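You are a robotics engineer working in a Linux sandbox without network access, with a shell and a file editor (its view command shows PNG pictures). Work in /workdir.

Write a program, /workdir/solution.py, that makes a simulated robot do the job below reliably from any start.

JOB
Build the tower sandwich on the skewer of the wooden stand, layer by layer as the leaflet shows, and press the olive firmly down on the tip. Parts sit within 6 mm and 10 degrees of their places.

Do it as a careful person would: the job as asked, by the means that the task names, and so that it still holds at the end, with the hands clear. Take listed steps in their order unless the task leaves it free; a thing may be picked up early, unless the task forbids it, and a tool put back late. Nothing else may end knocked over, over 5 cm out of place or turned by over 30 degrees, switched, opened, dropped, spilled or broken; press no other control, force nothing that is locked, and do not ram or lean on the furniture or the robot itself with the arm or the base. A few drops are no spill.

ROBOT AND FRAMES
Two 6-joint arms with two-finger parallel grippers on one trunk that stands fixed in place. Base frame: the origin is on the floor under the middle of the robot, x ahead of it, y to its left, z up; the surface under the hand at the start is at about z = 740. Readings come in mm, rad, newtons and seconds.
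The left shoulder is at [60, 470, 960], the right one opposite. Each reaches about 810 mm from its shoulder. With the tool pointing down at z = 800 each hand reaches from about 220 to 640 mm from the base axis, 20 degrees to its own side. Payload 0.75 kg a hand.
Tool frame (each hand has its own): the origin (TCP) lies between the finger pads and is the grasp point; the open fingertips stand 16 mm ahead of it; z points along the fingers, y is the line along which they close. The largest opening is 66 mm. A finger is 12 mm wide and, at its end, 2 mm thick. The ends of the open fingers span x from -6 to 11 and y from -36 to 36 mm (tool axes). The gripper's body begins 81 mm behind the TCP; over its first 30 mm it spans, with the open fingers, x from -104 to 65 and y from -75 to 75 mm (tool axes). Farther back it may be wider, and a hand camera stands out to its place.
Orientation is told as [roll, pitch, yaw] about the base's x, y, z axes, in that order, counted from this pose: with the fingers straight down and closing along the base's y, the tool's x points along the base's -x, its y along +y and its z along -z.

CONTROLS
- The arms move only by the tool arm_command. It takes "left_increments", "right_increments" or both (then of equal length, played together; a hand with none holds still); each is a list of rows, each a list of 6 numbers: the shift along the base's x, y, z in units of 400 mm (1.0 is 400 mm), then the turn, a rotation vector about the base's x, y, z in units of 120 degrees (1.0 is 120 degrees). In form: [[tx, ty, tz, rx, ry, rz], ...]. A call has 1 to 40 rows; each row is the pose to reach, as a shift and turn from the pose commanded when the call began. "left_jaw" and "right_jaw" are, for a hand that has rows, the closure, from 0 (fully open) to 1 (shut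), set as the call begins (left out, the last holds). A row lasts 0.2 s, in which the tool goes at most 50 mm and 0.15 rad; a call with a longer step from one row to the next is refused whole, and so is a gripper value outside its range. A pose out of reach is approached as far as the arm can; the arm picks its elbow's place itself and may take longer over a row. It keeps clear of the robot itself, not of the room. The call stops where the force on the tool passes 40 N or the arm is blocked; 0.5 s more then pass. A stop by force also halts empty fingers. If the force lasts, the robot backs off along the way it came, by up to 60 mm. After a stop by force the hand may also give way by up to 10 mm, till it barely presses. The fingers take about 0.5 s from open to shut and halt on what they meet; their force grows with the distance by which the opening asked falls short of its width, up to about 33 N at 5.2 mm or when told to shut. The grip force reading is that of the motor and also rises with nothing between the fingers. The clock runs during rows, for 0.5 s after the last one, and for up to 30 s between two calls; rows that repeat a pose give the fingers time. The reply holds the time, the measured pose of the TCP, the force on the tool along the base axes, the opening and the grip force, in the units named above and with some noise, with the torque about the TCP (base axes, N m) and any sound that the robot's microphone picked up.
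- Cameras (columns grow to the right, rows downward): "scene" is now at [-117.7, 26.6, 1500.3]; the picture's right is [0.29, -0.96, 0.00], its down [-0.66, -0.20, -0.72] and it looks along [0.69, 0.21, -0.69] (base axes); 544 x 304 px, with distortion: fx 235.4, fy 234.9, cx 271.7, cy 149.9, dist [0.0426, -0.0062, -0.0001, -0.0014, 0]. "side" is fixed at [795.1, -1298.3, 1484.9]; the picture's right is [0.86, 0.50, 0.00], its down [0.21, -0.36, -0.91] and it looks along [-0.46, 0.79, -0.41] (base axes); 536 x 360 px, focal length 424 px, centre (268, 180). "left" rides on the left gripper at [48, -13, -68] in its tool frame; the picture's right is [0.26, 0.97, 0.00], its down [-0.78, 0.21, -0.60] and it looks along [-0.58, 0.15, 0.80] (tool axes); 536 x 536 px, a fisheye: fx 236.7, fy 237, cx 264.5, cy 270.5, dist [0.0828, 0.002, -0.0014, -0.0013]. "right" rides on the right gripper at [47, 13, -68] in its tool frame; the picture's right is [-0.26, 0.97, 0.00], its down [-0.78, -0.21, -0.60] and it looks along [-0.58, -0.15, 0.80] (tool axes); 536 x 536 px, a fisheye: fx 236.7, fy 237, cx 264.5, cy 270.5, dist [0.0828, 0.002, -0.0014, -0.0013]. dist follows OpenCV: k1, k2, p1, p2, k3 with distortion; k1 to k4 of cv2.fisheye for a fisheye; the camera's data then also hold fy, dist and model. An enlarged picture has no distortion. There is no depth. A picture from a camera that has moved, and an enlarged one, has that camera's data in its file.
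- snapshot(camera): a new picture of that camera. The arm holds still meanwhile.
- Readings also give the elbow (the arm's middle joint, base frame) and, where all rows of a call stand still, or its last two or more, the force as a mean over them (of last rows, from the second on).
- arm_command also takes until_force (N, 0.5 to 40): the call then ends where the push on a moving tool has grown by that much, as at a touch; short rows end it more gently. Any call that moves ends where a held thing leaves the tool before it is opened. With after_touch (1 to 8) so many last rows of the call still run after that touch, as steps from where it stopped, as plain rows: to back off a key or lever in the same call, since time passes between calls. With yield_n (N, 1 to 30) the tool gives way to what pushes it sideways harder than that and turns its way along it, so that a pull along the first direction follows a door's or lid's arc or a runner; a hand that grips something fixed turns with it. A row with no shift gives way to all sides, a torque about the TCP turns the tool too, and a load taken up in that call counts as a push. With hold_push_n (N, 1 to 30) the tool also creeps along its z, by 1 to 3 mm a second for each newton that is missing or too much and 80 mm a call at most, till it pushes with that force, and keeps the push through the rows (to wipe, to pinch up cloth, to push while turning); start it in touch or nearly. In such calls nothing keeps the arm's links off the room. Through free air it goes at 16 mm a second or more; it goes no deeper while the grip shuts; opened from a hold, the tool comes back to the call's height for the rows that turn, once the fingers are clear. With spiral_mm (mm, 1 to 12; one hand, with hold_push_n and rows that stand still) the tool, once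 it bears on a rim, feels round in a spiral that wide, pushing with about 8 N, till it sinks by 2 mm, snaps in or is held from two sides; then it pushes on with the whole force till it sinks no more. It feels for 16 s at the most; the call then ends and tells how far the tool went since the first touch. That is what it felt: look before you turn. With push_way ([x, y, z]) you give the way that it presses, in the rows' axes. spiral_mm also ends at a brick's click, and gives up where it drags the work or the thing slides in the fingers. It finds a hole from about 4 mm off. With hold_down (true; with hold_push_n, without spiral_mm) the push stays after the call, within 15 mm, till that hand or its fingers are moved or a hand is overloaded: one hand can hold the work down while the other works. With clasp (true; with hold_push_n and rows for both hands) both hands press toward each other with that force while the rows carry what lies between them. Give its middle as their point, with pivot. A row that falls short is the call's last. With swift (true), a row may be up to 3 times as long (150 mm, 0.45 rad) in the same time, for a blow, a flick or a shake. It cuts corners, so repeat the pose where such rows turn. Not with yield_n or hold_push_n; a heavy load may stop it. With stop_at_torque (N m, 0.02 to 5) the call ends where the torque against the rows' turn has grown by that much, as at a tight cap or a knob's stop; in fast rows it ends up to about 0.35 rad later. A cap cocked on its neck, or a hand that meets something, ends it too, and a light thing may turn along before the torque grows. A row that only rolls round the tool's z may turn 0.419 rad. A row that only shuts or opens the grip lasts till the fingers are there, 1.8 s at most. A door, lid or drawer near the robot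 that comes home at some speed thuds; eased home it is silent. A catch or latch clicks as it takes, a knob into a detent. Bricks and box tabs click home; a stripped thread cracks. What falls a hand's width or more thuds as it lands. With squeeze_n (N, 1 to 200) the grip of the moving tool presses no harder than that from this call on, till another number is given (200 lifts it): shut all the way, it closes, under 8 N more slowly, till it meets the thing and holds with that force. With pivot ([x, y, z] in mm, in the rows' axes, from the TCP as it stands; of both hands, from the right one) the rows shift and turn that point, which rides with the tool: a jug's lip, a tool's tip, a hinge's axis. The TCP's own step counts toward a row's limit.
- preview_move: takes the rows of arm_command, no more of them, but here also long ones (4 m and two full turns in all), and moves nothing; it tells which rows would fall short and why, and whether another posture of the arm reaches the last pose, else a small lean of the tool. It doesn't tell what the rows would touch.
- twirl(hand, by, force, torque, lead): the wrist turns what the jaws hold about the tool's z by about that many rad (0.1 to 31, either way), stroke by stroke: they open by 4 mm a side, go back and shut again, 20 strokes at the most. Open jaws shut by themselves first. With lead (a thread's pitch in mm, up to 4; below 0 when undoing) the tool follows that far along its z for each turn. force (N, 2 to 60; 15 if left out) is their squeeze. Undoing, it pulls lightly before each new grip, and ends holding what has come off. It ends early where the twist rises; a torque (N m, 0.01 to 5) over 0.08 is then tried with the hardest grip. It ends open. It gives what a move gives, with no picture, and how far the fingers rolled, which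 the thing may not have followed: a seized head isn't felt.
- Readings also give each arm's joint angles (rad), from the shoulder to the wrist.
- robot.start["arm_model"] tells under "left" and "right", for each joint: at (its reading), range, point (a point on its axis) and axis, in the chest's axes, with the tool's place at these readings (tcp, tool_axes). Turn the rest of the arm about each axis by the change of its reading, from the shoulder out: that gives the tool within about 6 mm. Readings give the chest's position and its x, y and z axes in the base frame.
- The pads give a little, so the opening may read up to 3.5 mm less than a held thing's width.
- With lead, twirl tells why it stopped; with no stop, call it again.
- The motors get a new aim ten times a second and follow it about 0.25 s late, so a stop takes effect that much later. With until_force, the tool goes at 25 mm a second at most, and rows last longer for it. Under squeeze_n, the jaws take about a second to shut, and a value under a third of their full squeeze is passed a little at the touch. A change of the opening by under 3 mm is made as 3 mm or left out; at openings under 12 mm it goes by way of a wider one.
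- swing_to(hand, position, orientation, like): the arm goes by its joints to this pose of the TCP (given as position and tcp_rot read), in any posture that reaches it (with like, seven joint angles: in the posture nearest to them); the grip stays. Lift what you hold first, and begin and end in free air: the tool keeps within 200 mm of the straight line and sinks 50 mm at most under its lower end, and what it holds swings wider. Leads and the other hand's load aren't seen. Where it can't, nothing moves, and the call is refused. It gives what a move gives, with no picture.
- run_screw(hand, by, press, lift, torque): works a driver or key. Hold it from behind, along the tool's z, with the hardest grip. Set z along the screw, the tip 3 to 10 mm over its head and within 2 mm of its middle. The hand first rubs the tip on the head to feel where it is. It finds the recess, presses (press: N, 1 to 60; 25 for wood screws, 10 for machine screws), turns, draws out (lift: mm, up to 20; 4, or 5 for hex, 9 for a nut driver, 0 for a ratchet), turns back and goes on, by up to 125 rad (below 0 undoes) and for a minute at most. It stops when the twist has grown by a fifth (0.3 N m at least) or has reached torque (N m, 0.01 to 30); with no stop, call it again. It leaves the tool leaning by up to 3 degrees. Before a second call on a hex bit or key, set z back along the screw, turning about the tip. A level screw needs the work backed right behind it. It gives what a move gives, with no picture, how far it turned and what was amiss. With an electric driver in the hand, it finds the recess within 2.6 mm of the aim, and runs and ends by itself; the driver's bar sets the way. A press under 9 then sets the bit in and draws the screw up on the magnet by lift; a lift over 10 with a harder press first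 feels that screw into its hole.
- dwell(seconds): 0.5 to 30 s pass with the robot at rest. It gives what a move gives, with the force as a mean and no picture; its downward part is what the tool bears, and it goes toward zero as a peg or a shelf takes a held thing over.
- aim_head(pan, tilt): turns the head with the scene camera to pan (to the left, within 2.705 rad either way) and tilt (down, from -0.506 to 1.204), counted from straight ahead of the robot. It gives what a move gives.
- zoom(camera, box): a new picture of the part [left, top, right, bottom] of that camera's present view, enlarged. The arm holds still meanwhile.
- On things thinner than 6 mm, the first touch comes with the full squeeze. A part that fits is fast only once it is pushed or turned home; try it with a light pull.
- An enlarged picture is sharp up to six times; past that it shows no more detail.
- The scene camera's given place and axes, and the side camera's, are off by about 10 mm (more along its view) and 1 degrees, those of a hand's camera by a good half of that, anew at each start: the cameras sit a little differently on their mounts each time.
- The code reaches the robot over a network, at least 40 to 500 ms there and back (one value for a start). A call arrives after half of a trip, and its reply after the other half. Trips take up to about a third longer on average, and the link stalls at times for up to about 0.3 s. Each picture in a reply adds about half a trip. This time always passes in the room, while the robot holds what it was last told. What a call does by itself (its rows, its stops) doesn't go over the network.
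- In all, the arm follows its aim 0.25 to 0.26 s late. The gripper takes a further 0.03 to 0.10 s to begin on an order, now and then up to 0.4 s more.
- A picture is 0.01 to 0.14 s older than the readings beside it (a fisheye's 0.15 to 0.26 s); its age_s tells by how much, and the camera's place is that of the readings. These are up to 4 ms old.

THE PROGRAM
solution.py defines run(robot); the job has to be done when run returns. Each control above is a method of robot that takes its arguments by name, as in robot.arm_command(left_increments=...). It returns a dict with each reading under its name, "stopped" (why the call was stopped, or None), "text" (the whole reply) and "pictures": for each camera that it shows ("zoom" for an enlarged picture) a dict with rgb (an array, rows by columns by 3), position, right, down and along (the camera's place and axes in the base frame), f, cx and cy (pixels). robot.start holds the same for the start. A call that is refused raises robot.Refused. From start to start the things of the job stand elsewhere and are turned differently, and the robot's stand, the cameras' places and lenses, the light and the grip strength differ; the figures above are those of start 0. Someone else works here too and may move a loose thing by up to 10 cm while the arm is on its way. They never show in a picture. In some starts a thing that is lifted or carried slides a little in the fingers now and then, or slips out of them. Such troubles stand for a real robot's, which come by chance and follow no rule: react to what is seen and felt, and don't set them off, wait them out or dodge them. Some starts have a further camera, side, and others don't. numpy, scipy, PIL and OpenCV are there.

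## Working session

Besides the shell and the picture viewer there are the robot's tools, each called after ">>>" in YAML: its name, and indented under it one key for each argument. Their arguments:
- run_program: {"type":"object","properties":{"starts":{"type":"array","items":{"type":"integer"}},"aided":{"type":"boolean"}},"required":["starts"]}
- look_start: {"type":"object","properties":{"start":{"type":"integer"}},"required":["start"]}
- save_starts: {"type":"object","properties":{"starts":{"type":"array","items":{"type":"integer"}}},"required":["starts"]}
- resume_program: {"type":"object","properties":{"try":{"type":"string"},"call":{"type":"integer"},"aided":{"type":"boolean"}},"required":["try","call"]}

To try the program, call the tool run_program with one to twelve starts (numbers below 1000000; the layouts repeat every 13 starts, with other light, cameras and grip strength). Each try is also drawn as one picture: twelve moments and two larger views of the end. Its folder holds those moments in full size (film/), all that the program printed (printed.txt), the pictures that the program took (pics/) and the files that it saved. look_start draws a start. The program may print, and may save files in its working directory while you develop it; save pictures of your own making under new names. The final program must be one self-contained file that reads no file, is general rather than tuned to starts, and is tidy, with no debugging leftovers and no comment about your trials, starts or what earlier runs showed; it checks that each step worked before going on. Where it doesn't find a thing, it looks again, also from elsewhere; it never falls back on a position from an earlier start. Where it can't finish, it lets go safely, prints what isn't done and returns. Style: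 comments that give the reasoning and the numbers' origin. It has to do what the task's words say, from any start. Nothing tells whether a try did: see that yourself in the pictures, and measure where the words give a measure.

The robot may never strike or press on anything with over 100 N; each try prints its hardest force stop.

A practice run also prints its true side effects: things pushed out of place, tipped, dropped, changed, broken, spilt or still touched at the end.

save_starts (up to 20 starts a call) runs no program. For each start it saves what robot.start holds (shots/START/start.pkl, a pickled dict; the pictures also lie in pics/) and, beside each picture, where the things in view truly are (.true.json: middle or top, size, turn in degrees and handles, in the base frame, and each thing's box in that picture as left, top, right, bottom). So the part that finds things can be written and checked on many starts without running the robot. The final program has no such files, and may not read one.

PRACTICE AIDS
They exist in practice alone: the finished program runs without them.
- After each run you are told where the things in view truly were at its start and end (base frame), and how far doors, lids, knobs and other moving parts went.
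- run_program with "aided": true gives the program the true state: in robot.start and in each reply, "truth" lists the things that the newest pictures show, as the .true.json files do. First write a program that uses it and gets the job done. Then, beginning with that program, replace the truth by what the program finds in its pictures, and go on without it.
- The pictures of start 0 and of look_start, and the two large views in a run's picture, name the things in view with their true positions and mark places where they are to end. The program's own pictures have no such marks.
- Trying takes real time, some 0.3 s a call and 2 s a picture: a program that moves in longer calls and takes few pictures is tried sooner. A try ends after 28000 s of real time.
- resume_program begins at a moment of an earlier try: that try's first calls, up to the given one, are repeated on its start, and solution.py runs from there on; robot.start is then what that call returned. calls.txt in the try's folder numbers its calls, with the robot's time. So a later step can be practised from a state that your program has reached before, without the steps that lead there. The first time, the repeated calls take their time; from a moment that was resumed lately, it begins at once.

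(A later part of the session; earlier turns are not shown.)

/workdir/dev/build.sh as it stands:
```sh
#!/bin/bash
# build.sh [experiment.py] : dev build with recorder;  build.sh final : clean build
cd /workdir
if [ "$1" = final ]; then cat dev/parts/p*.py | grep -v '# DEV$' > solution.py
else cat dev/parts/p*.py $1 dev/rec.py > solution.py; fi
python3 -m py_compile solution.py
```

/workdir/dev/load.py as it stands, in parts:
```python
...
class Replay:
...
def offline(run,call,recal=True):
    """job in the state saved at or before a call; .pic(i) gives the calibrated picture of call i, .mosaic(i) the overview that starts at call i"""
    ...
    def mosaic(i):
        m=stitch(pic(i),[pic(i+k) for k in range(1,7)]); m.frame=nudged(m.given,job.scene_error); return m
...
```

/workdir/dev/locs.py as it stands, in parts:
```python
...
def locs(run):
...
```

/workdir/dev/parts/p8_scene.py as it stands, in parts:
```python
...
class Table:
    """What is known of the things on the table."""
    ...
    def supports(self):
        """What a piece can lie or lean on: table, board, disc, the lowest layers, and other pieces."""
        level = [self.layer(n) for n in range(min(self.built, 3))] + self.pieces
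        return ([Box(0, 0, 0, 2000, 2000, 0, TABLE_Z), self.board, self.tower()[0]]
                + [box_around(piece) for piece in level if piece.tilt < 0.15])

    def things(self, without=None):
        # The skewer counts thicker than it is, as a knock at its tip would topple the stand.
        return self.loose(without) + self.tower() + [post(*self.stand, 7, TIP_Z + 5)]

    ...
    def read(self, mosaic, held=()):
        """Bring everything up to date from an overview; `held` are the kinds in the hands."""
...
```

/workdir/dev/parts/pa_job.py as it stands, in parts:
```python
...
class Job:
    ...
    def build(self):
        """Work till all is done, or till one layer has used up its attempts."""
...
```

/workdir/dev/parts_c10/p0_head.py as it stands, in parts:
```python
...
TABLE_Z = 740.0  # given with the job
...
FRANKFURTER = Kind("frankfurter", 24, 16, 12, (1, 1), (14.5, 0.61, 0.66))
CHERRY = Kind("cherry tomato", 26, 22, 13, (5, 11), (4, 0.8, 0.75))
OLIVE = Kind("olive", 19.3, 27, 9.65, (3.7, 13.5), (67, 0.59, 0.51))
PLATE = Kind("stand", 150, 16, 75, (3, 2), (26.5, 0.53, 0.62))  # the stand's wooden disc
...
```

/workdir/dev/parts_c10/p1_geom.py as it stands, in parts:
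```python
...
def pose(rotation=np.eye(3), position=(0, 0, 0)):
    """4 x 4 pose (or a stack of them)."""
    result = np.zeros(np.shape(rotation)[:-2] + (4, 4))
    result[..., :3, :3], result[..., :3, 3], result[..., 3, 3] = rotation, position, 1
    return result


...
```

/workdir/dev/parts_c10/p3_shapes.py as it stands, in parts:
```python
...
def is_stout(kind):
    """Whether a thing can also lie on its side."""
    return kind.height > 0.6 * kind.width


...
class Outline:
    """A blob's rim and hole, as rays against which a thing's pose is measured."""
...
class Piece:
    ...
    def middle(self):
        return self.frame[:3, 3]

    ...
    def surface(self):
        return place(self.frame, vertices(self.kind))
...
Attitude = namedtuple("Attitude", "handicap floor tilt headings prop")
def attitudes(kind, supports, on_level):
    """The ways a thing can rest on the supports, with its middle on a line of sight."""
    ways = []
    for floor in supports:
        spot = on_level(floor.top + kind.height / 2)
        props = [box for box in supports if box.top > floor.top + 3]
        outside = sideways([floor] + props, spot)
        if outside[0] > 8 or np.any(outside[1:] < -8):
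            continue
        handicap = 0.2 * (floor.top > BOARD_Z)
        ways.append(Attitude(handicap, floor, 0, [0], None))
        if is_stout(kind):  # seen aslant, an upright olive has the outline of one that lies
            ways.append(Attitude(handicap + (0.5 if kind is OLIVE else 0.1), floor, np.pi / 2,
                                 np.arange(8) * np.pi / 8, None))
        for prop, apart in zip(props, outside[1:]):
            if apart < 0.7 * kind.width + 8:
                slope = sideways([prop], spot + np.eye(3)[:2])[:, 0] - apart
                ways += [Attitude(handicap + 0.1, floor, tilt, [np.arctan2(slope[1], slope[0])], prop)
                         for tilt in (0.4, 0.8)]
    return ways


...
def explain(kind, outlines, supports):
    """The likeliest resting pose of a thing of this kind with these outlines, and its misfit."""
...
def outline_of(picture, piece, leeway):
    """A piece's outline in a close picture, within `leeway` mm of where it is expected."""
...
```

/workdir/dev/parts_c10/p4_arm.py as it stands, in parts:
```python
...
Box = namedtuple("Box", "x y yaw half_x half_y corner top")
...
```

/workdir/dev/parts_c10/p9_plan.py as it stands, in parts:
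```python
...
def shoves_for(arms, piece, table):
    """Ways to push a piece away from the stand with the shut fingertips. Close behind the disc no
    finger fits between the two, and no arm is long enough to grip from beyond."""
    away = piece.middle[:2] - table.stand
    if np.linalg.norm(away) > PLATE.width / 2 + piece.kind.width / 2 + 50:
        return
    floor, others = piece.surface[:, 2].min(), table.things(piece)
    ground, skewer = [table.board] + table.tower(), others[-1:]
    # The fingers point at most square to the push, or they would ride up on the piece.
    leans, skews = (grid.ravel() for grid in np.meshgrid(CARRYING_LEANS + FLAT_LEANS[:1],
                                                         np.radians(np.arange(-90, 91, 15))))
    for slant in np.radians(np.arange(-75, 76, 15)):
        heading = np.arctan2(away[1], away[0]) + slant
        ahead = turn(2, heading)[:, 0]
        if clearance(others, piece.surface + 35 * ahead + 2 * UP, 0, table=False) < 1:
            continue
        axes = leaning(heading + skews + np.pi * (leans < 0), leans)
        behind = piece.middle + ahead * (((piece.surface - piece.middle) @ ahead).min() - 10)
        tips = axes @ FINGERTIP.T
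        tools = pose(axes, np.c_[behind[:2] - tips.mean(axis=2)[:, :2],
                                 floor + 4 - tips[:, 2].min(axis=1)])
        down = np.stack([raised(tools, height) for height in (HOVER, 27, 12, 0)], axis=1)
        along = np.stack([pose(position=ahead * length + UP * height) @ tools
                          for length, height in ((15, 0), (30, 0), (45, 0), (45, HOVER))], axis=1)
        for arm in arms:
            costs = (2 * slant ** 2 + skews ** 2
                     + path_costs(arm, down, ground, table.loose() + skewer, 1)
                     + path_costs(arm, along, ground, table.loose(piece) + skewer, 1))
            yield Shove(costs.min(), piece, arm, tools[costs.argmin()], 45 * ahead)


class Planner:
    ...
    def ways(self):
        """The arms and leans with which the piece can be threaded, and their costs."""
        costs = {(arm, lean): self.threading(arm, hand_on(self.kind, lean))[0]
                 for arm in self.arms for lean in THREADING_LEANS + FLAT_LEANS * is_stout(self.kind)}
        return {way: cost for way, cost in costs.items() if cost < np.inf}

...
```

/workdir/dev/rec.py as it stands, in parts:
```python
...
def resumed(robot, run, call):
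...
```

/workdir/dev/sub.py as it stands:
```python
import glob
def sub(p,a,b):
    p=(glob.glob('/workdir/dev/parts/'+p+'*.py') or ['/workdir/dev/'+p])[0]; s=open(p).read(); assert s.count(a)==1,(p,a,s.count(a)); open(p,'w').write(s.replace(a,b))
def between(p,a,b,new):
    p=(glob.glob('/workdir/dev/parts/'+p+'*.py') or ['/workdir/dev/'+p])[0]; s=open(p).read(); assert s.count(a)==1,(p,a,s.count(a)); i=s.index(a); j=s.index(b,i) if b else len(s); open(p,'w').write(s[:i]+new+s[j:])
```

>>> run_program:
  starts: [808,809,810,811,812,813,814]

```text
start 808: the program ran to its end; ended at 1610 s after 826 calls; force stops 0; side effects: none; picture: runs/048_start808/film.png
truly, at the start (base frame, mm): wooden skewer stand middle [450.0, 90.0, 874.0], turned -90.0 degrees; large toast square middle [705.0, 395.0, 746.0], turned 20.0 degrees; chicken patty middle [573.0, 150.0, 758.0], turned -103.0 degrees; cheddar square middle [294.0, -53.0, 754.0], turned 129.0 degrees; tomato round middle [535.0, -241.0, 756.0], turned 157.0 degrees; large toast square middle [610.0, 513.0, 758.0], turned 53.0 degrees; omelette square middle [449.0, 230.0, 757.0], turned -114.0 degrees; sausage round middle [611.0, -315.0, 757.0], turned 6.0 degrees; tomato round middle [560.0, -160.0, 756.0], turned -91.0 degrees; medium toast square middle [305.0, 372.0, 758.0], turned -100.0 degrees; cheddar square middle [710.0, -192.0, 744.0], turned 87.0 degrees; sausage round middle [364.0, -219.0, 757.0], turned -100.0 degrees; cucumber round middle [419.0, -307.0, 756.0], turned -5.0 degrees; medium toast square middle [475.0, 419.0, 758.0], turned -43.0 degrees; cucumber round middle [375.0, -160.0, 756.0], turned -86.0 degrees; small toast square middle [314.0,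 16.0, 758.0], turned -128.0 degrees
truly, at the end (base frame, mm): wooden skewer stand middle [450.0, 90.0, 874.0], turned -90.0 degrees; large toast square middle [452.0, 90.0, 821.0], turned 6.0 degrees; chicken patty middle [449.0, 90.0, 791.0], turned -155.0 degrees; cheddar square middle [451.0, 90.0, 802.0], turned -91.0 degrees; tomato round middle [449.0, 88.0, 811.0], turned 149.0 degrees; large toast square middle [451.0, 90.0, 778.0], turned 90.0 degrees; omelette square middle [452.0, 90.0, 833.0], turned 89.0 degrees; sausage round middle [449.0, 92.0, 883.0], turned 31.0 degrees; tomato round middle [451.0, 90.0, 853.0], turned -38.0 degrees; medium toast square middle [450.0, 91.0, 904.0], turned -91.0 degrees; cheddar square middle [450.0, 91.0, 874.0], turned 89.0 degrees; sausage round middle [450.0, 90.0, 843.0], turned -122.0 degrees; cucumber round middle [450.0, 91.0, 893.0], turned -36.0 degrees; medium toast square middle [450.0, 89.0, 863.0], turned -91.0 degrees; cucumber round middle [449.0, 90.0, 914.0], turned 8.0 degrees; small toast square middle [449.0, 90.0, 953.0], turned 90.0 degrees
Layer 1: the left arm stopped: dropped on purpose.
Layer 4: the right arm stopped: dropped on purpose.
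Layer 6: the left arm stopped: dropped on purpose.
Layer 7: the right arm stopped: dropped on purpose.
Layer 10: the left arm stopped: dropped on purpose.
Layer 15: the left arm stopped: dropped on purpose.
Layer 16: the left arm stopped: dropped on purpose.
All layers are on the skewer, and the olive has snapped home.
real 1932 s {'arm_command': 1394, 'aim_head': 1, 'dwell': 1, 'snapshot': 116, 'zoom': 328} cpu 93 MB 399

start 809: the program ran to its end; ended at 1647 s after 907 calls; force stops 0; side effects: none; picture: runs/048_start809/film.png
truly, at the start (base frame, mm): wooden skewer stand middle [450.0, 90.0, 874.0], turned -90.0 degrees; large toast square middle [577.0, 337.0, 758.0], turned 77.0 degrees; chicken patty middle [538.0, 217.0, 758.0], turned 110.0 degrees; cheddar square middle [417.0, -122.0, 756.0], turned 20.0 degrees; tomato round middle [627.0, -171.0, 754.0], turned 88.0 degrees; large toast square middle [507.0, 513.0, 758.0], turned -66.0 degrees; omelette square middle [392.0, 294.0, 757.0], turned 59.0 degrees; sausage round middle [454.0, -263.0, 757.0], turned -123.0 degrees; tomato round middle [554.0, -218.0, 756.0], turned 115.0 degrees; medium toast square middle [306.0, 376.0, 758.0], turned -171.0 degrees; cheddar square middle [542.0, -80.0, 756.0], turned 158.0 degrees; sausage round middle [322.0, -225.0, 757.0], turned 102.0 degrees; cucumber round middle [374.0, -305.0, 756.0], turned 81.0 degrees; medium toast square middle [475.0, 351.0, 758.0], turned -28.0 degrees; cucumber round middle [387.0, -240.0, 756.0], turned -82.0 degrees; small toast square middle [336.0, 115.0, 758.0], turned 12.0 degrees
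truly, at the end (base frame, mm): wooden skewer stand middle [450.0, 90.0, 874.0], turned -90.0 degrees; large toast square middle [450.0, 89.0, 821.0], turned -90.0 degrees; chicken patty middle [450.0, 90.0, 791.0], turned 79.0 degrees; cheddar square middle [449.0, 91.0, 874.0], turned -180.0 degrees; tomato round middle [448.0, 89.0, 853.0], turned 113.0 degrees; large toast square middle [448.0, 90.0, 778.0], turned -89.0 degrees; omelette square middle [451.0, 91.0, 833.0], turned 91.0 degrees; sausage round middle [451.0, 91.0, 843.0], turned -170.0 degrees; tomato round middle [451.0, 91.0, 811.0], turned 61.0 degrees; medium toast square middle [449.0, 89.0, 904.0], turned -3.0 degrees; cheddar square middle [449.0, 91.0, 802.0], turned 0.0 degrees; sausage round middle [450.0, 90.0, 883.0], turned -130.0 degrees; cucumber round middle [449.0, 90.0, 914.0], turned 176.0 degrees; medium toast square middle [449.0, 91.0, 863.0], turned 90.0 degrees; cucumber round middle [451.0, 91.0, 893.0], turned -6.0 degrees; small toast square middle [450.0, 90.0, 953.0], turned 0.0 degrees
Layer 5: the left arm stopped: dropped on purpose.
Layer 6: the left arm stopped in row 20 (left hand): the held thing left the tool; the commanded pose is now the measured one.
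Layer 6: the left arm stopped: dropped on purpose.
Layer 7: the right arm stopped: dropped on purpose.
Layer 13: the left arm stopped: dropped on purpose.
Layer 16: the left arm stopped: dropped on purpose.
Layer 17: the left arm stopped: dropped on purpose.
Layer 18: the left arm stopped: dropped on purpose.
All layers are on the skewer, and the olive has snapped home.
real 2116 s {'arm_command': 1618, 'aim_head': 1, 'dwell': 1, 'snapshot': 107, 'zoom': 286} cpu 102 MB 406

start 810: the program ran to its end; ended at 2298 s after 1031 calls; force stops 0; side effects: none; picture: runs/048_start810/film.png
truly, at the start (base frame, mm): wooden skewer stand middle [438.0, 41.0, 874.0], turned -91.0 degrees; large toast square middle [677.0, 368.0, 746.0], turned -16.0 degrees; chicken patty middle [568.0, 125.0, 758.0], turned -171.0 degrees; cheddar square middle [291.0, -118.0, 756.0], turned -23.0 degrees; tomato round middle [608.0, -321.0, 754.0], turned 58.0 degrees; large toast square middle [546.0, 339.0, 758.0], turned -113.0 degrees; omelette square middle [468.0, 204.0, 757.0], turned 125.0 degrees; sausage round middle [474.0, -231.0, 757.0], turned -141.0 degrees; tomato round middle [543.0, -211.0, 756.0], turned -92.0 degrees; medium toast square middle [358.0, 284.0, 758.0], turned 104.0 degrees; cheddar square middle [508.0, -113.0, 756.0], turned 87.0 degrees; sausage round middle [430.0, -363.0, 757.0], turned 164.0 degrees; cucumber round middle [357.0, -358.0, 756.0], turned -108.0 degrees; medium toast square middle [345.0, 414.0, 758.0], turned -12.0 degrees; cucumber round middle [383.0, -280.0, 756.0], turned -64.0 degrees; small toast square middle [297.0, 94.0, 758.0], turned -158.0 degrees
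truly, at the end (base frame, mm): wooden skewer stand middle [438.0, 41.0, 874.0], turned -91.0 degrees; large toast square middle [439.0, 41.0, 821.0], turned -7.0 degrees; chicken patty middle [437.0, 41.0, 791.0], turned -100.0 degrees; cheddar square middle [438.0, 42.0, 802.0], turned -93.0 degrees; tomato round middle [438.0, 39.0, 811.0], turned 113.0 degrees; large toast square middle [438.0, 42.0, 778.0], turned 179.0 degrees; omelette square middle [438.0, 43.0, 833.0], turned 85.0 degrees; sausage round middle [438.0, 41.0, 843.0], turned -67.0 degrees; tomato round middle [439.0, 41.0, 853.0], turned -40.0 degrees; medium toast square middle [437.0, 42.0, 863.0], turned -96.0 degrees; cheddar square middle [438.0, 40.0, 874.0], turned -4.0 degrees; sausage round middle [438.0, 39.0, 883.0], turned 116.0 degrees; cucumber round middle [437.0, 41.0, 893.0], turned 98.0 degrees; medium toast square middle [437.0, 42.0, 904.0], turned -94.0 degrees; cucumber round middle [438.0, 41.0, 914.0], turned -49.0 degrees; small toast square middle [439.0, 42.0, 925.0], turned -2.0 degrees
Layer 4: the right arm stopped: dropped on purpose.
Layer 10: the right arm stopped: dropped on purpose.
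Layer 11: the right arm stopped: dropped on purpose.
Layer 11: the sausage doesn't lie as it seemed to.
Layer 15: the left arm stopped: dropped on purpose.
Layer 17: no small toast lies where it can be gripped.
Layer 17: no small toast lies where it can be gripped.
Layer 17: no small toast lies where it can be gripped.
Layer 17: the small toast isn't where it should be.
Layer 17: no small toast lies where it can be gripped.
Layer 17: the small toast can't be gripped as planned.
Layer 17: no small toast lies where it can be gripped.
Layer 17: no small toast lies where it can be gripped.
Layer 17: the small toast isn't where it should be.
Layer 17: no small toast lies where it can be gripped.
Layer 17: no small toast lies where it can be gripped.
Layer 17: no small toast lies where it can be gripped.
Layer 17: no small toast lies where it can be gripped.
Not done: small toast, cherry tomato, olive, pressing the olive down.
real 2474 s {'arm_command': 1736, 'aim_head': 1, 'dwell': 1, 'snapshot': 170, 'zoom': 402} cpu 164 MB 397

start 811: the program ran to its end; ended at 1543 s after 904 calls; force stops 0; side effects: none; picture: runs/048_start811/film.png
truly, at the start (base frame, mm): wooden skewer stand middle [434.0, 127.0, 874.0], turned 76.0 degrees; large toast square middle [699.0, 515.0, 746.0], turned -79.0 degrees; chicken patty middle [703.0, 405.0, 746.0], turned -83.0 degrees; cheddar square middle [420.0, -51.0, 756.0], turned 157.0 degrees; tomato round middle [601.0, -111.0, 756.0], turned -89.0 degrees; large toast square middle [484.0, 569.0, 758.0], turned -150.0 degrees; omelette square middle [479.0, 292.0, 757.0], turned 7.0 degrees; sausage round middle [457.0, -254.0, 757.0], turned -147.0 degrees; tomato round middle [497.0, -120.0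, 756.0], turned 133.0 degrees; medium toast square middle [388.0, 390.0, 758.0], turned -142.0 degrees; cheddar square middle [698.0, -204.0, 744.0], turned 18.0 degrees; sausage round middle [389.0, -258.0, 757.0], turned 11.0 degrees; cucumber round middle [318.0, -230.0, 756.0], turned 106.0 degrees; medium toast square middle [428.0, 470.0, 758.0], turned -106.0 degrees; cucumber round middle [315.0, -138.0, 756.0], turned 156.0 degrees; small toast square middle [314.0, 410.0, 758.0], turned -53.0 degrees
truly, at the end (base frame, mm): wooden skewer stand middle [434.0, 127.0, 874.0], turned 76.0 degrees; large toast square middle [434.0, 129.0, 821.0], turned 166.0 degrees; chicken patty middle [434.0, 127.0, 791.0], turned -42.0 degrees; cheddar square middle [433.0, 128.0, 802.0], turned 76.0 degrees; tomato round middle [434.0, 128.0, 853.0], turned -119.0 degrees; large toast square middle [433.0, 126.0, 778.0], turned 167.0 degrees; omelette square middle [433.0, 128.0, 833.0], turned -14.0 degrees; sausage round middle [435.0, 127.0, 883.0], turned 139.0 degrees; tomato round middle [433.0, 128.0, 811.0], turned 155.0 degrees; medium toast square middle [433.0, 127.0, 904.0], turned -103.0 degrees; cheddar square middle [434.0, 127.0, 874.0], turned -104.0 degrees; sausage round middle [434.0, 127.0, 843.0], turned -37.0 degrees; cucumber round middle [434.0, 128.0, 914.0], turned 6.0 degrees; medium toast square middle [433.0, 127.0, 863.0], turned -104.0 degrees; cucumber round middle [433.0, 127.0, 893.0], turned -126.0 degrees; small toast square middle [434.0, 129.0, 953.0], turned 76.0 degrees
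Layer 5: the left arm stopped: dropped on purpose.
Layer 7: the right arm can't reach that far.
Layer 8: the left arm stopped: dropped on purpose.
Layer 9: the left arm stopped: dropped on purpose.
Layer 10: the left arm stopped: dropped on purpose.
Layer 12: the left arm stopped: dropped on purpose.
Layer 16: the left arm stopped: dropped on purpose.
All layers are on the skewer, and the olive has snapped home.
real 1931 s {'arm_command': 1430, 'aim_head': 1, 'dwell': 1, 'snapshot': 105, 'zoom': 269} cpu 126 MB 405

start 812: the program ran to its end; ended at 2432 s after 1045 calls; force stops 0; side effects: tower cheese on the floor; picture: runs/048_start812/film.png
truly, at the start (base frame, mm): wooden skewer stand middle [450.0, -2.0, 874.0], turned -115.0 degrees; large toast square middle [600.0, 293.0, 758.0], turned -89.0 degrees; chicken patty middle [608.0, 86.0, 758.0], turned -121.0 degrees; cheddar square middle [438.0, -141.0, 756.0], turned -174.0 degrees; tomato round middle [372.0, -368.0, 756.0], turned 56.0 degrees; large toast square middle [625.0, 472.0, 758.0], turned -50.0 degrees; omelette square middle [506.0, 197.0, 757.0], turned -90.0 degrees; sausage round middle [511.0, -356.0, 757.0], turned -128.0 degrees; tomato round middle [628.0, -223.0, 756.0], turned 165.0 degrees; medium toast square middle [505.0, 292.0, 758.0], turned -89.0 degrees; cheddar square middle [748.0, -283.0, 744.0], turned 32.0 degrees; sausage round middle [465.0, -275.0, 757.0], turned 64.0 degrees; cucumber round middle [655.0, -339.0, 756.0], turned 10.0 degrees; medium toast square middle [426.0, 390.0, 758.0], turned -109.0 degrees; cucumber round middle [381.0, -265.0, 756.0], turned 86.0 degrees; small toast square middle [405.0, 236.0, 758.0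], turned 133.0 degrees
truly, at the end (base frame, mm): wooden skewer stand middle [450.0, -2.0, 874.0], turned -115.0 degrees; large toast square middle [451.0, -1.0, 821.0], turned -28.0 degrees; chicken patty middle [448.0, -2.0, 791.0], turned 156.0 degrees; cheddar square middle [448.0, -3.0, 802.0], turned -115.0 degrees; tomato round middle [450.0, -2.0, 853.0], turned 119.0 degrees; large toast square middle [448.0, -1.0, 778.0], turned -115.0 degrees; omelette square middle [450.0, 0.0, 833.0], turned -27.0 degrees; sausage round middle [511.0, -356.0, 757.0], turned -128.0 degrees; tomato round middle [449.0, -2.0, 811.0], turned -92.0 degrees; medium toast square middle [505.0, 292.0, 758.0], turned -89.0 degrees; sausage round middle [451.0, -2.0, 843.0], turned 31.0 degrees; cucumber round middle [655.0, -339.0, 756.0], turned 10.0 degrees; medium toast square middle [449.0, -1.0, 864.0], turned -28.0 degrees; cucumber round middle [381.0, -265.0, 756.0], turned 86.0 degrees; small toast square middle [405.0, 236.0, 758.0], turned 133.0 degrees; frankfurter piece middle [358.0, 340.0, 760.0], turned 51.0 degrees
Layer 4: the right arm stopped: dropped on purpose.
Layer 5: the left arm stopped: dropped on purpose.
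Layer 10: the right arm stopped: dropped on purpose.
Layer 10: no cheddar lies where it can be gripped.
Layer 10: no cheddar lies where it can be gripped.
Layer 10: no cheddar lies where it can be gripped.
Layer 10: no cheddar lies where it can be gripped.
Layer 10: no cheddar lies where it can be gripped.
Layer 10: no cheddar lies where it can be gripped.
Layer 10: no cheddar lies where it can be gripped.
Layer 10: no cheddar lies where it can be gripped.
Layer 10: no cheddar lies where it can be gripped.
Layer 10: no cheddar lies where it can be gripped.
Layer 10: no cheddar lies where it can be gripped.
Layer 10: no cheddar lies where it can be gripped.
Not done: cheddar, sausage, cucumber, medium toast, cucumber, small toast, frankfurter, small toast, cherry tomato, olive, pressing the olive down.
real 2446 s {'arm_command': 1734, 'aim_head': 1, 'dwell': 1, 'snapshot': 356, 'zoom': 211} cpu 144 MB 415

start 813: the program ran to its end; ended at 1314 s after 815 calls; force stops 0; side effects: none; picture: runs/048_start813/film.png
truly, at the start (base frame, mm): wooden skewer stand middle [450.0, 90.0, 874.0], turned -90.0 degrees; large toast square middle [560.0, 340.0, 758.0], turned -90.0 degrees; chicken patty middle [586.0, 137.0, 758.0], turned -80.0 degrees; cheddar square middle [309.0, 65.0, 756.0], turned -17.0 degrees; tomato round middle [627.0, -315.0, 754.0], turned 72.0 degrees; large toast square middle [549.0, 493.0, 758.0], turned -87.0 degrees; omelette square middle [400.0, 233.0, 757.0], turned -42.0 degrees; sausage round middle [370.0, -195.0, 757.0], turned 26.0 degrees; tomato round middle [556.0, -184.0, 756.0], turned -137.0 degrees; medium toast square middle [301.0, 431.0, 758.0], turned 35.0 degrees; cheddar square middle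 [644.0, -204.0, 751.0], turned -75.0 degrees; sausage round middle [557.0, -315.0, 757.0], turned -13.0 degrees; cucumber round middle [436.0, -163.0, 756.0], turned -68.0 degrees; medium toast square middle [460.0, 399.0, 758.0], turned -54.0 degrees; cucumber round middle [331.0, -310.0, 756.0], turned -65.0 degrees; small toast square middle [301.0, 348.0, 758.0], turned -4.0 degrees
truly, at the end (base frame, mm): wooden skewer stand middle [450.0, 90.0, 874.0], turned -90.0 degrees; large toast square middle [451.0, 90.0, 821.0], turned 0.0 degrees; chicken patty middle [451.0, 89.0, 791.0], turned -16.0 degrees; cheddar square middle [450.0, 90.0, 802.0], turned 0.0 degrees; tomato round middle [451.0, 89.0, 853.0], turned 143.0 degrees; large toast square middle [449.0, 91.0, 778.0], turned -89.0 degrees; omelette square middle [450.0, 90.0, 833.0], turned 0.0 degrees; sausage round middle [452.0, 91.0, 843.0], turned 7.0 degrees; tomato round middle [450.0, 91.0, 811.0], turned -41.0 degrees; medium toast square middle [449.0, 89.0, 863.0], turned -180.0 degrees; cheddar square middle [449.0, 90.0, 874.0], turned -179.0 degrees; sausage round middle [450.0, 89.0, 883.0], turned 77.0 degrees; cucumber round middle [449.0, 89.0, 914.0], turned 26.0 degrees; medium toast square middle [451.0, 90.0, 904.0], turned 90.0 degrees; cucumber round middle [450.0, 91.0, 893.0], turned -156.0 degrees; small toast square middle [449.0, 90.0, 953.0], turned 90.0 degrees
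Layer 2: the left arm stopped: dropped on purpose.
Layer 3: the left arm stopped: dropped on purpose.
Layer 4: the right arm stopped: dropped on purpose.
Layer 6: the left arm stopped: dropped on purpose.
Layer 7: the right arm stopped: dropped on purpose.
Layer 10: the cheddar sits awry in the fingers.
Layer 13: the left arm stopped: dropped on purpose.
Layer 15: the left arm stopped: dropped on purpose.
All layers are on the skewer, and the olive has snapped home.
real 1852 s {'arm_command': 1414, 'aim_head': 1, 'dwell': 1, 'snapshot': 97, 'zoom': 246} cpu 92 MB 422

start 814: the program ran to its end; ended at 1930 s after 913 calls; force stops 0; side effects: none; picture: runs/048_start814/film.png
truly, at the start (base frame, mm): wooden skewer stand middle [442.0, 95.0, 874.0], turned 166.0 degrees; large toast square middle [601.0, 332.0, 758.0], turned -90.0 degrees; chicken patty middle [620.0, 197.0, 758.0], turned -179.0 degrees; cheddar square middle [465.0, -167.0, 756.0], turned 30.0 degrees; tomato round middle [651.0, -316.0, 756.0], turned 68.0 degrees; large toast square middle [531.0, 503.0, 758.0], turned -43.0 degrees; omelette square middle [506.0, 238.0, 757.0], turned -91.0 degrees; sausage round middle [505.0, -296.0, 757.0], turned 1.0 degrees; tomato round middle [636.0, -170.0, 756.0], turned -11.0 degrees; medium toast square middle [345.0, 360.0, 758.0], turned 78.0 degrees; cheddar square middle [606.0, 84.0, 756.0], turned 64.0 degrees; sausage round middle [562.0, -189.0, 757.0], turned -75.0 degrees; cucumber round middle [431.0, -257.0, 756.0], turned 0.0 degrees; medium toast square middle [432.0, 519.0, 758.0], turned -93.0 degrees; cucumber round middle [380.0, -318.0, 756.0], turned -138.0 degrees; small toast square middle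 [345.0, 479.0, 758.0], turned -87.0 degrees
truly, at the end (base frame, mm): wooden skewer stand middle [442.0, 95.0, 874.0], turned 166.0 degrees; large toast square middle [442.0, 95.0, 821.0], turned -13.0 degrees; chicken patty middle [441.0, 96.0, 791.0], turned -124.0 degrees; cheddar square middle [441.0, 96.0, 802.0], turned 165.0 degrees; tomato round middle [443.0, 96.0, 811.0], turned 50.0 degrees; large toast square middle [441.0, 95.0, 778.0], turned -102.0 degrees; omelette square middle [440.0, 96.0, 833.0], turned -13.0 degrees; sausage round middle [441.0, 96.0, 843.0], turned -29.0 degrees; tomato round middle [443.0, 95.0, 853.0], turned 57.0 degrees; medium toast square middle [440.0, 95.0, 904.0], turned -103.0 degrees; cheddar square middle [441.0, 95.0, 874.0], turned 77.0 degrees; sausage round middle [442.0, 96.0, 883.0], turned -87.0 degrees; cucumber round middle [442.0, 95.0, 914.0], turned 23.0 degrees; medium toast square middle [440.0, 95.0, 863.0], turned -13.0 degrees; cucumber round middle [440.0, 94.0, 893.0], turned 162.0 degrees; small toast square middle [443.0, 95.0, 953.0], turned -100.0 degrees
Layer 1: the left arm stopped: dropped on purpose.
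Layer 6: the left arm stopped: dropped on purpose.
Layer 12: the right arm stopped: dropped on purpose.
Layer 17: the left arm stopped: dropped on purpose.
Layer 18: the left arm stopped: dropped on purpose.
Layer 19: the right arm stopped: dropped on purpose.
All layers are on the skewer, and the olive has snapped home.
real 2177 s {'arm_command': 1598, 'aim_head': 1, 'dwell': 1, 'snapshot': 121, 'zoom': 354} cpu 100 MB 392
```

```bash
cd /workdir && dev/build.sh; grep -h DROP runs/048_*/log.txt | wc -l; awk '/LAYER 15/{f=1} f' runs/048_start810/log.txt | cut -c1-210 | sed 's/<run_path>.//' | head -90; grep -B6 -A6 "reach that far" runs/048_start811/log.txt | cut -c1-200; grep -A6 DROP runs/048_start812/log.txt | tail -8 | cut -c1-200
```

```text
41
 713 LAYER 15 small toast at (410, 461, 758) tilt 0.00 left lean -0.7 cost 0.2 heading 100 
 715   locate [ 0.17  0.48 -0.03] [-0.  0.  1.] 0.75
 715     both [ 0.17  0.44 -0.04] [-0.  0.  1.] 0.41
 717   at grip [-1.06 -0.51 -1.11 -0.12  0.01  0.17]
 720   held [-4.5   1.45] 0.65 swing 1.2 0.83 width 29.0 4.1
 722 DROP small toast [58.42 31.97 56.46]
 723   [heard: thud]
 725 Trouble: the left arm stopped: dropped on purpose < advance:2146 add_layer:2129 thread:2034 aim:2015 travel:984 arrive:904
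 734   found small toast at (508, 95, 771) tilt 1.13
 734 table 14 [439.02  48.23] 89.2 5 []
 734 SHOVE small toast at (508, 95, 771) left [ 33.85 -29.65   0.  ] cost 5.8 [ 0.27 -0.8  -0.54] [483.52 124.06 770.96]
 738   shove [-0.31 -1.1  -0.11] [-3.5, 2.5, 1.0]
 739   shove [-0.39  1.27 -0.45] [-11.5, 7.0, 6.2]
 742   shove [ 0.45 -0.6  -0.96] [8.0, -2.6, -7.7]
 744   shove [-0.57  0.19 -0.47] [-10.3, 5.7, 7.5]
 753 table 14 [439.02  48.2 ] 89.2 4 ['small toast']
 755   found small toast at (497, 73, 778) tilt 0.00
 756 SHOVE small toast at (497, 73, 778) left [44.71 -5.07  0.  ] cost 2.5 [ 0.14 -0.91 -0.39] [464.74  89.9  789.22]
 761   shove [-0.36  1.   -1.27] [-10.6, 5.7, 6.4]
 762   shove [-0.55  0.22 -0.83] [-11.8, 6.6, 6.7]
 763   shove [-0.34  0.5  -0.73] [-11.9, 6.3, 6.8]
 764   shove [ 0.05 -0.11 -1.09] [-13.6, 6.4, 7.4]
 773 table 14 [439.01  48.2 ] 89.2 4 ['small toast']
 775   found small toast at (533, 67, 766) tilt 0.51
 776 SHOVE small toast at (533, 67, 766) left [ 19.95 -40.34   0.  ] cost 4.7 [ 0.17 -0.83 -0.54] [517.07 107.12 770.96]
 779   shove [1.25 0.52 0.42] [-12.1, 4.4, 6.6]
 780   shove [-1.3   0.11  0.43] [-12.8, 7.4, 6.4]
 781   shove [ 0.45  0.78 -1.46] [-14.5, 7.8, 5.5]
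 782   shove [ 0.22 -0.04 -0.18] [-14.0, 7.4, 7.2]
 791 table 14 [439.03  48.2 ] 89.2 4 ['small toast']
 793   found small toast at (529, 34, 768) tilt 1.33
 794 LAYER 15 small toast at (297, 98, 758) tilt 0.00 left lean -0.55 cost 0.8 heading 22 
 796   locate [ 0.61  0.85 -0.03] [-0.  0.  1.] 0.62
 796     both [ 0.55  0.75 -0.05] [-0.  0.  1.] 0.44
 798   at grip [ 0.1   0.09  1.2  -0.11 -0.15  0.05]
 801   held [-0.15  1.15] 0.58 swing 1.2 0.75 width 28.8 4.3
 804   tip [ 0.2 -0.4] 0.58 heading -180 cost 0.2
 806   held [ 2.1 -0.8] 0.62 swing 0.0 0.00 width 28.8 4.1
 811   held [0.15 0.25] 0.61 swing 0.0 0.00 width 28.8 4.1
 815   through [ 0.36 -1.09 -2.3 ]
 816   held [-0.3 -0.5] 0.60 swing 0.0 0.00 width 28.8 3.8
 819   down [1.44 0.01 1.04] [-4.7, 6.9, -6.5] 28.5
 832   grown? 1.00 0.0 [33.19  0.56  0.82]
 832 table 15 [439.01  48.21] 89.2 3 ['small toast']
 841   found small toast at (531, 32, 774) tilt 1.28
 842 LAYER 16 frankfurter at (325, 167, 760) tilt 0.00 left lean -0.7 cost 0.0 heading -5 
 844   locate [1.4  0.66 0.03] [ 0. -0.  1.] 0.84
 844     both [ 0.89  0.52 -0.  ] [-0.  0.  1.] 0.69
 847   at grip [ 0.94  0.13  0.29 -0.08 -0.04 -0.02]
 850   held [-0.3   0.25] 0.67 swing 0.1 0.76 width 20.5 4.3
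 853   tip [-0.1  -0.55] 0.72 heading -180 cost 0.0
 855   held [ 1.5 -0.2] 0.66 swing 0.0 0.00 width 20.5 4.6
 859   held [0.15 0.4 ] 0.64 swing 0.0 0.00 width 20.5 4.6
 861   through [-0.08  0.78  1.43]
 862   held [ 0.15 -0.05] 0.63 swing 0.0 0.00 width 20.5 4.5
 864   down [-0.61  1.19 -1.6 ] [-3.3, 5.7, 1.2] 20.5
 877   grown? 1.00 0.2 [15.38  0.59  0.62]
 877 table 16 [439.    48.22] 89.2 3 []
 877 Trouble: no small toast lies where it can be gripped < advance:2146 add_layer:2120 choose:1874
 884 table 16 [439.01  48.23] 89.2 2 ['small toast']
 886   found small toast at (546, 18, 758) tilt 0.00
 887 Trouble: no small toast lies where it can be gripped < advance:2146 add_layer:2120 choose:1874
 894 table 16 [439.    48.23] 89.2 2 ['small toast']
 896   found small toast at (533, 34, 769) tilt 1.45
 897 Trouble: no small toast lies where it can be gripped < advance:2146 add_layer:2120 choose:1874
 904 table 16 [438.99  48.21] 89.2 2 ['small toast']
 908   found small toast at (580, 55, 758) tilt 0.00
 909 LAYER 17 small toast at (580, 55, 758) tilt 0.00 left lean -0.66 cost 9.1 heading 127 
 911 Trouble: the small toast isn't where it should be < advance:2146 add_layer:2127 take:1910 locate:1885 outline_of:661 best_blob:653
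 919 table 16 [439.01  48.23] 89.2 2 ['small toast']
 921   found small toast at (536, 44, 772) tilt 1.23
 922 Trouble: no small toast lies where it can be gripped < advance:2146 add_layer:2120 choose:1874
 929 table 16 [439.01  48.23] 89.2 2 ['small toast']
 938   found small toast at (533, 49, 768) tilt 0.63
 939 LAYER 17 small toast at (533, 49, 768) tilt 0.63 left lean 0.82 cost 14.3 heading -42 RELAY
 941   merged
 941   locate [  2.04 -13.66   1.26] [-1.    0.09  0.02] 0.82
 942   locate [ 0.06 -0.23 -0.04] [-1.    0.09  0.03] 0.68
 942 Trouble: the small toast can't be gripped as planned < advance:2146 add_layer:2124 take:1914
 950 table 16 [439.01  48.22] 89.2 3 []
 950 Trouble: no small toast lies where it can be gripped < advance:2146 add_layer:2120 choose:1874
 957 table 16 [439.    48.22] 89.2 2 ['small toast']
 959   found small toast at (534, 33, 769) tilt 1.57
 960 Trouble: no small toast lies where it can be gripped < advance:2146 add_layer:2120 choose:1874
 967 table 16 [439.01  48.22] 89.2 2 ['small toast']
 973   found small toast at (575, 51, 758) tilt 0.00
 974 LAYER 17 small toast at (575, 51, 758) tilt 0.00 left lean -0.7 cost 5.9 heading 107 
 976 Trouble: the small toast isn't where it should be < advance:2146 add_layer:2127 take:1910 locate:1885 outline_of:661 best_blob:653
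 984 table 16 [439.01  48.23] 89.2 2 ['small toast']
 993   found small toast at (532, 13, 773) tilt 1.41
 353   at grip [ 0.15  0.11  0.52  0.25  0.05 -0.08]
 356   held [ 0.45 -0.2 ] 0.76 swing 0.2 0.86 width 39.9 4.5
 359   tip [-0.4  -0.85] 0.66 heading -136 cost 0.6
 361   held [0.6 0.1] 0.68 swing 0.0 0.00 width 39.9 5.0
 363 DROP sausage [-0.29 -0.23 10.23]
 364   [heard: thud]
 366 <run_path>.Trouble: the right arm can't reach that far < advance:2146 add_layer:2129 thread:2044 glide:898
 375   grown? 1.00 0.2 [10.61  0.37  0.92]
 375 table 7 [433.09 127.74] 75.2 12 []
 375 LAYER 8 tomato at (601, -110, 757) tilt 0.00 right lean -0.7 cost 6.1 heading -168 RELAY
 378   locate [ 0.32 -0.87  0.02] [ 0. -0.  1.] 0.56
 378     both [ 0.3  -0.76 -0.  ] [0. 0. 1.] 0.32
 380   at grip [-0.39  0.06  0.59 -0.29 -0.29  0.  ]
--
 474 DROP cheddar [-36.61 -21.87  34.5 ]
 475   [heard: thud, thud, thud]
 477 <run_path>.Trouble: the right arm stopped: dropped on purpose < advance:2146 add_layer:2129 thread:2034 aim:2023 glide:899 arrive:904
 485   grown? 0.15 8.0 [34.71  0.53  0.85]
 485   perched? 0.00 68.0 [49.61  0.06  0.83]
 485 table 9 [451.61   1.13] 65.2 9 ['cheddar']
 525 <run_path>.Trouble: no cheddar lies where it can be gripped < advance:2146 add_layer:2120 choose:1874
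```

```bash
cd /workdir && cp -r dev/parts dev/parts_c11 && python3 - <<'E'
exec(open('dev/sub.py').read())
sub('p9','''    finger fits between the two, and no arm is long enough to grip from beyond."""
    away = piece.middle[:2] - table.stand
    if np.linalg.norm(away) > PLATE.width / 2 + piece.kind.width / 2 + 50:
        return
    floor, others = piece.surface[:, 2].min(), table.things(piece)
''','''    finger fits between the two, and no arm is long enough to grip from beyond. A slice that stands
    on its edge is pushed high up on its face, so that it falls over."""
    away, on_edge = piece.middle[:2] - table.stand, piece.tilt > 1 and not is_stout(piece.kind)
    if np.linalg.norm(away) > PLATE.width / 2 + piece.kind.width / 2 + 50 and not on_edge:
        return
    level = piece.surface[:, 2].max() - 10 if on_edge else piece.surface[:, 2].min() + 4
    others = table.things(piece)
''')
sub('p9','''        tools = pose(axes, np.c_[behind[:2] - tips.mean(axis=2)[:, :2],
                                 floor + 4 - tips[:, 2].min(axis=1)])
''','''        tools = pose(axes, np.c_[behind[:2] - tips.mean(axis=2)[:, :2], level - tips[:, 2].min(axis=1)])
''')
sub('p9','''            costs = (2 * slant ** 2 + skews ** 2
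''','''            costs = (2 * slant ** 2 + skews ** 2 + 20 * on_edge * (1 - abs(piece.axis @ ahead))
''')
sub('p3','''        if is_stout(kind):  # seen aslant, an upright olive has the outline of one that lies
            ways.append(Attitude(handicap + (0.5 if kind is OLIVE else 0.1), floor, np.pi / 2,
                                 np.arange(8) * np.pi / 8, None))
''','''        # A slice seldom stands on its edge, and an upright olive seen aslant looks like one that lies.
        ways.append(Attitude(handicap + (0.1 if kind in (FRANKFURTER, CHERRY) else 0.5), floor,
                             np.pi / 2, np.arange(8) * np.pi / 8, None))
''')
E
cat dev/locs.py; python3 - <<'E'
import pickle
d=pickle.load(open(f'/workdir/runs/048_start810/state.pkl','rb'))
print([(s['call'],s['layers']) for s in d['states'] if 700<s['call']<1000])
E
```

```text
# yields (call, picture, expected piece, job) for each locate picture of a run
import re
def locs(run):
    kinds={k.name:k for k in RECIPE}; last=None
    for l in open(f'/workdir/runs/{run}/log.txt'):
        m=re.match(r' *(\d+) LAYER \d+ (.*) at \((.*)\)',l)
        if m: last=(int(m[1]),kinds[m[2]],np.array(eval(m[3])))
        m=re.match(r' *(\d+)   locate',l)
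        if m:
            c=int(m[1]); job=offline(run,c); T=job.table
            near=[p for p in T.pieces if p.kind is last[1] and np.linalg.norm(p.middle-last[2])<4]
            piece=near[0] if near else Piece(last[1],upright(*last[2]))
            yield c,job.pic(c),piece,job
def helds(run):
    """(call, picture in the tool frame, nominal held piece, squash, log line)"""
    kinds={k.name:k for k in RECIPE}; last=None; job=offline(run,70)
    for l in open(f'/workdir/runs/{run}/log.txt'):
        m=re.match(r' *(\d+) LAYER \d+ (.*) at \(.*\) tilt \S+ (\w+) lean (\S+)',l)
        if m: last=(kinds[m[2]],job.arms[m[3]=='right'],float(m[4]))
        m=re.match(r' *(\d+)   held',l)
        if m:
            c=int(m[1]); kind,arm,lean=last; P=job.pic(c); P.frame=np.linalg.inv(arm.tool)@P.frame
            yield c,P,Piece(kind,np.linalg.inv(hand_on(kind,lean))),min((arm.reading('width')+1)/kind.width,1),l.strip()
[(706, 13), (727, 14), (746, 14), (766, 14), (784, 14), (825, 14), (870, 15), (877, 16), (887, 16), (897, 16), (912, 16), (922, 16), (943, 16), (950, 16), (960, 16), (977, 16), (994, 16)]
```

```bash
cd /workdir && cat > dev/t72.py <<'E'
# does the on-edge attitude ever come near to winning in normal pictures?
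exec(open('/workdir/dev/load.py').read()); exec(open('/workdir/dev/locs.py').read())
_att=attitudes; mode=[0]
def attitudes(kind,s,o):
    w=_att(kind,s,o)
    if is_stout(kind) or mode[0]==0: return w
    return [a for a in w if (a.tilt>1.5)==(mode[0]==1)]
def note(*a): pass
for run in sys.argv[1:]:
    out=[]
    job=offline(run,131); m=job.mosaic([i+1 for i,l in enumerate(job.rp.log[:140]) if l[0]=='snapshot' and l[1]['camera']=='scene'][-1])
    res=[]
    for md in (0,2):
        mode[0]=md; t=time.time(); T=Table(); T.read(m); res.append((sorted((p.kind.name,*p.middle.round()) for p in T.pieces),time.time()-t))
    gaps=[]
    for p in T.pieces:
        if is_stout(p.kind): continue
        o=[Outline(p.blob,p.middle)]; r=[]
        for md in (1,2): mode[0]=md; r.append(explain(p.kind,o,[Box(0,0,0,2000,2000,0,TABLE_Z),T.board])[1])
        gaps.append(r[0]-r[1])
    for c,P,piece,job in locs(run):
        if is_stout(piece.kind): continue
        job.table.pieces=[q for q in job.table.pieces if q is not piece]
        try: o=[outline_of(P,piece,12)]
        except Trouble: continue
        r=[]
        for md in (1,2): mode[0]=md; r.append(explain(piece.kind,o,job.table.supports())[1])
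        out.append(r[0]-r[1])
    print(run,'same',res[0][0]==res[1][0],'%.1f %.1f s'%(res[0][1],res[1][1]),'overview gap %.2f'%min(gaps),'locate gap %.2f'%min(out),flush=True)
E
(timeout 560 python3 dev/t72.py 047_start801 047_start802 047_start803 047_start804 &  timeout 560 python3 dev/t72.py 047_start805 047_start806 047_start807; wait)
```

```text
047_start801 same True 3.2 1.8 s overview gap 0.87 locate gap 4.09
047_start805 same True 2.9 1.8 s overview gap 0.91 locate gap 4.21
047_start802 same True 4.3 1.7 s overview gap 0.63 locate gap 4.25
047_start803 same True 3.7 2.3 s overview gap 1.06 locate gap 3.67
047_start804 same True 2.7 1.7 s overview gap 0.94 locate gap 3.99bash:  2433 Killed                     timeout 560 python3 dev/t72.py 047_start805 047_start806 047_start807
```

```bash
cd /workdir && cat > dev/exp_res.py <<'E'


def run(robot):
    job = resumed(robot, "048_start810", 870)
    job.prepare = lambda *a: None
    job.table.awaited = True
    print(job.build())
E
dev/build.sh dev/exp_res.py
```

```text
(no output)
```

>>> resume_program:
  try: "048_start810"
  call: 870

```text
start 810: the program ran to its end; ended at 2319 s after 177 calls; force stops 0; side effects: none; picture: runs/049_start810/film.png
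truly, at the start (base frame, mm): wooden skewer stand middle [438.0, 41.0, 874.0], turned -91.0 degrees; large toast square middle [677.0, 368.0, 746.0], turned -16.0 degrees; chicken patty middle [568.0, 125.0, 758.0], turned -171.0 degrees; cheddar square middle [291.0, -118.0, 756.0], turned -23.0 degrees; tomato round middle [608.0, -321.0, 754.0], turned 58.0 degrees; large toast square middle [546.0, 339.0, 758.0], turned -113.0 degrees; omelette square middle [468.0, 204.0, 757.0], turned 125.0 degrees; sausage round middle [474.0, -231.0, 757.0], turned -141.0 degrees; tomato round middle [543.0, -211.0, 756.0], turned -92.0 degrees; medium toast square middle [358.0, 284.0, 758.0], turned 104.0 degrees; cheddar square middle [508.0, -113.0, 756.0], turned 87.0 degrees; sausage round middle [430.0, -363.0, 757.0], turned 164.0 degrees; cucumber round middle [357.0, -358.0, 756.0], turned -108.0 degrees; medium toast square middle [345.0, 414.0, 758.0], turned -12.0 degrees; cucumber round middle [383.0, -280.0, 756.0], turned -64.0 degrees; small toast square middle [297.0, 94.0, 758.0], turned -158.0 degrees
truly, at the end (base frame, mm): wooden skewer stand middle [438.0, 41.0, 874.0], turned -91.0 degrees; large toast square middle [439.0, 41.0, 821.0], turned -7.0 degrees; chicken patty middle [437.0, 41.0, 791.0], turned -100.0 degrees; cheddar square middle [438.0, 42.0, 802.0], turned -93.0 degrees; tomato round middle [438.0, 39.0, 811.0], turned 113.0 degrees; large toast square middle [438.0, 42.0, 778.0], turned 179.0 degrees; omelette square middle [438.0, 43.0, 833.0], turned 85.0 degrees; sausage round middle [438.0, 41.0, 843.0], turned -67.0 degrees; tomato round middle [439.0, 41.0, 853.0], turned -40.0 degrees; medium toast square middle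 [437.0, 42.0, 863.0], turned -96.0 degrees; cheddar square middle [438.0, 40.0, 874.0], turned -4.0 degrees; sausage round middle [438.0, 39.0, 883.0], turned 116.0 degrees; cucumber round middle [437.0, 41.0, 893.0], turned 98.0 degrees; medium toast square middle [437.0, 42.0, 904.0], turned -94.0 degrees; cucumber round middle [438.0, 41.0, 914.0], turned -49.0 degrees; small toast square middle [439.0, 42.0, 925.0], turned -2.0 degrees
Layer 17: no small toast lies where it can be gripped.
Layer 17: the small toast can't be gripped as planned.
Layer 17: no small toast lies where it can be gripped.
Layer 17: the small toast isn't where it should be.
Layer 17: no small toast lies where it can be gripped.
Layer 17: the small toast doesn't lie as it seemed to.
Layer 17: no small toast lies where it can be gripped.
Layer 17: the small toast isn't where it should be.
Layer 17: no small toast lies where it can be gripped.
Layer 17: the small toast doesn't lie as it seemed to.
Layer 17: the small toast doesn't lie as it seemed to.
False
real 279 s {'snapshot': 30, 'zoom': 63, 'arm_command': 138} cpu 50 MB 466
```

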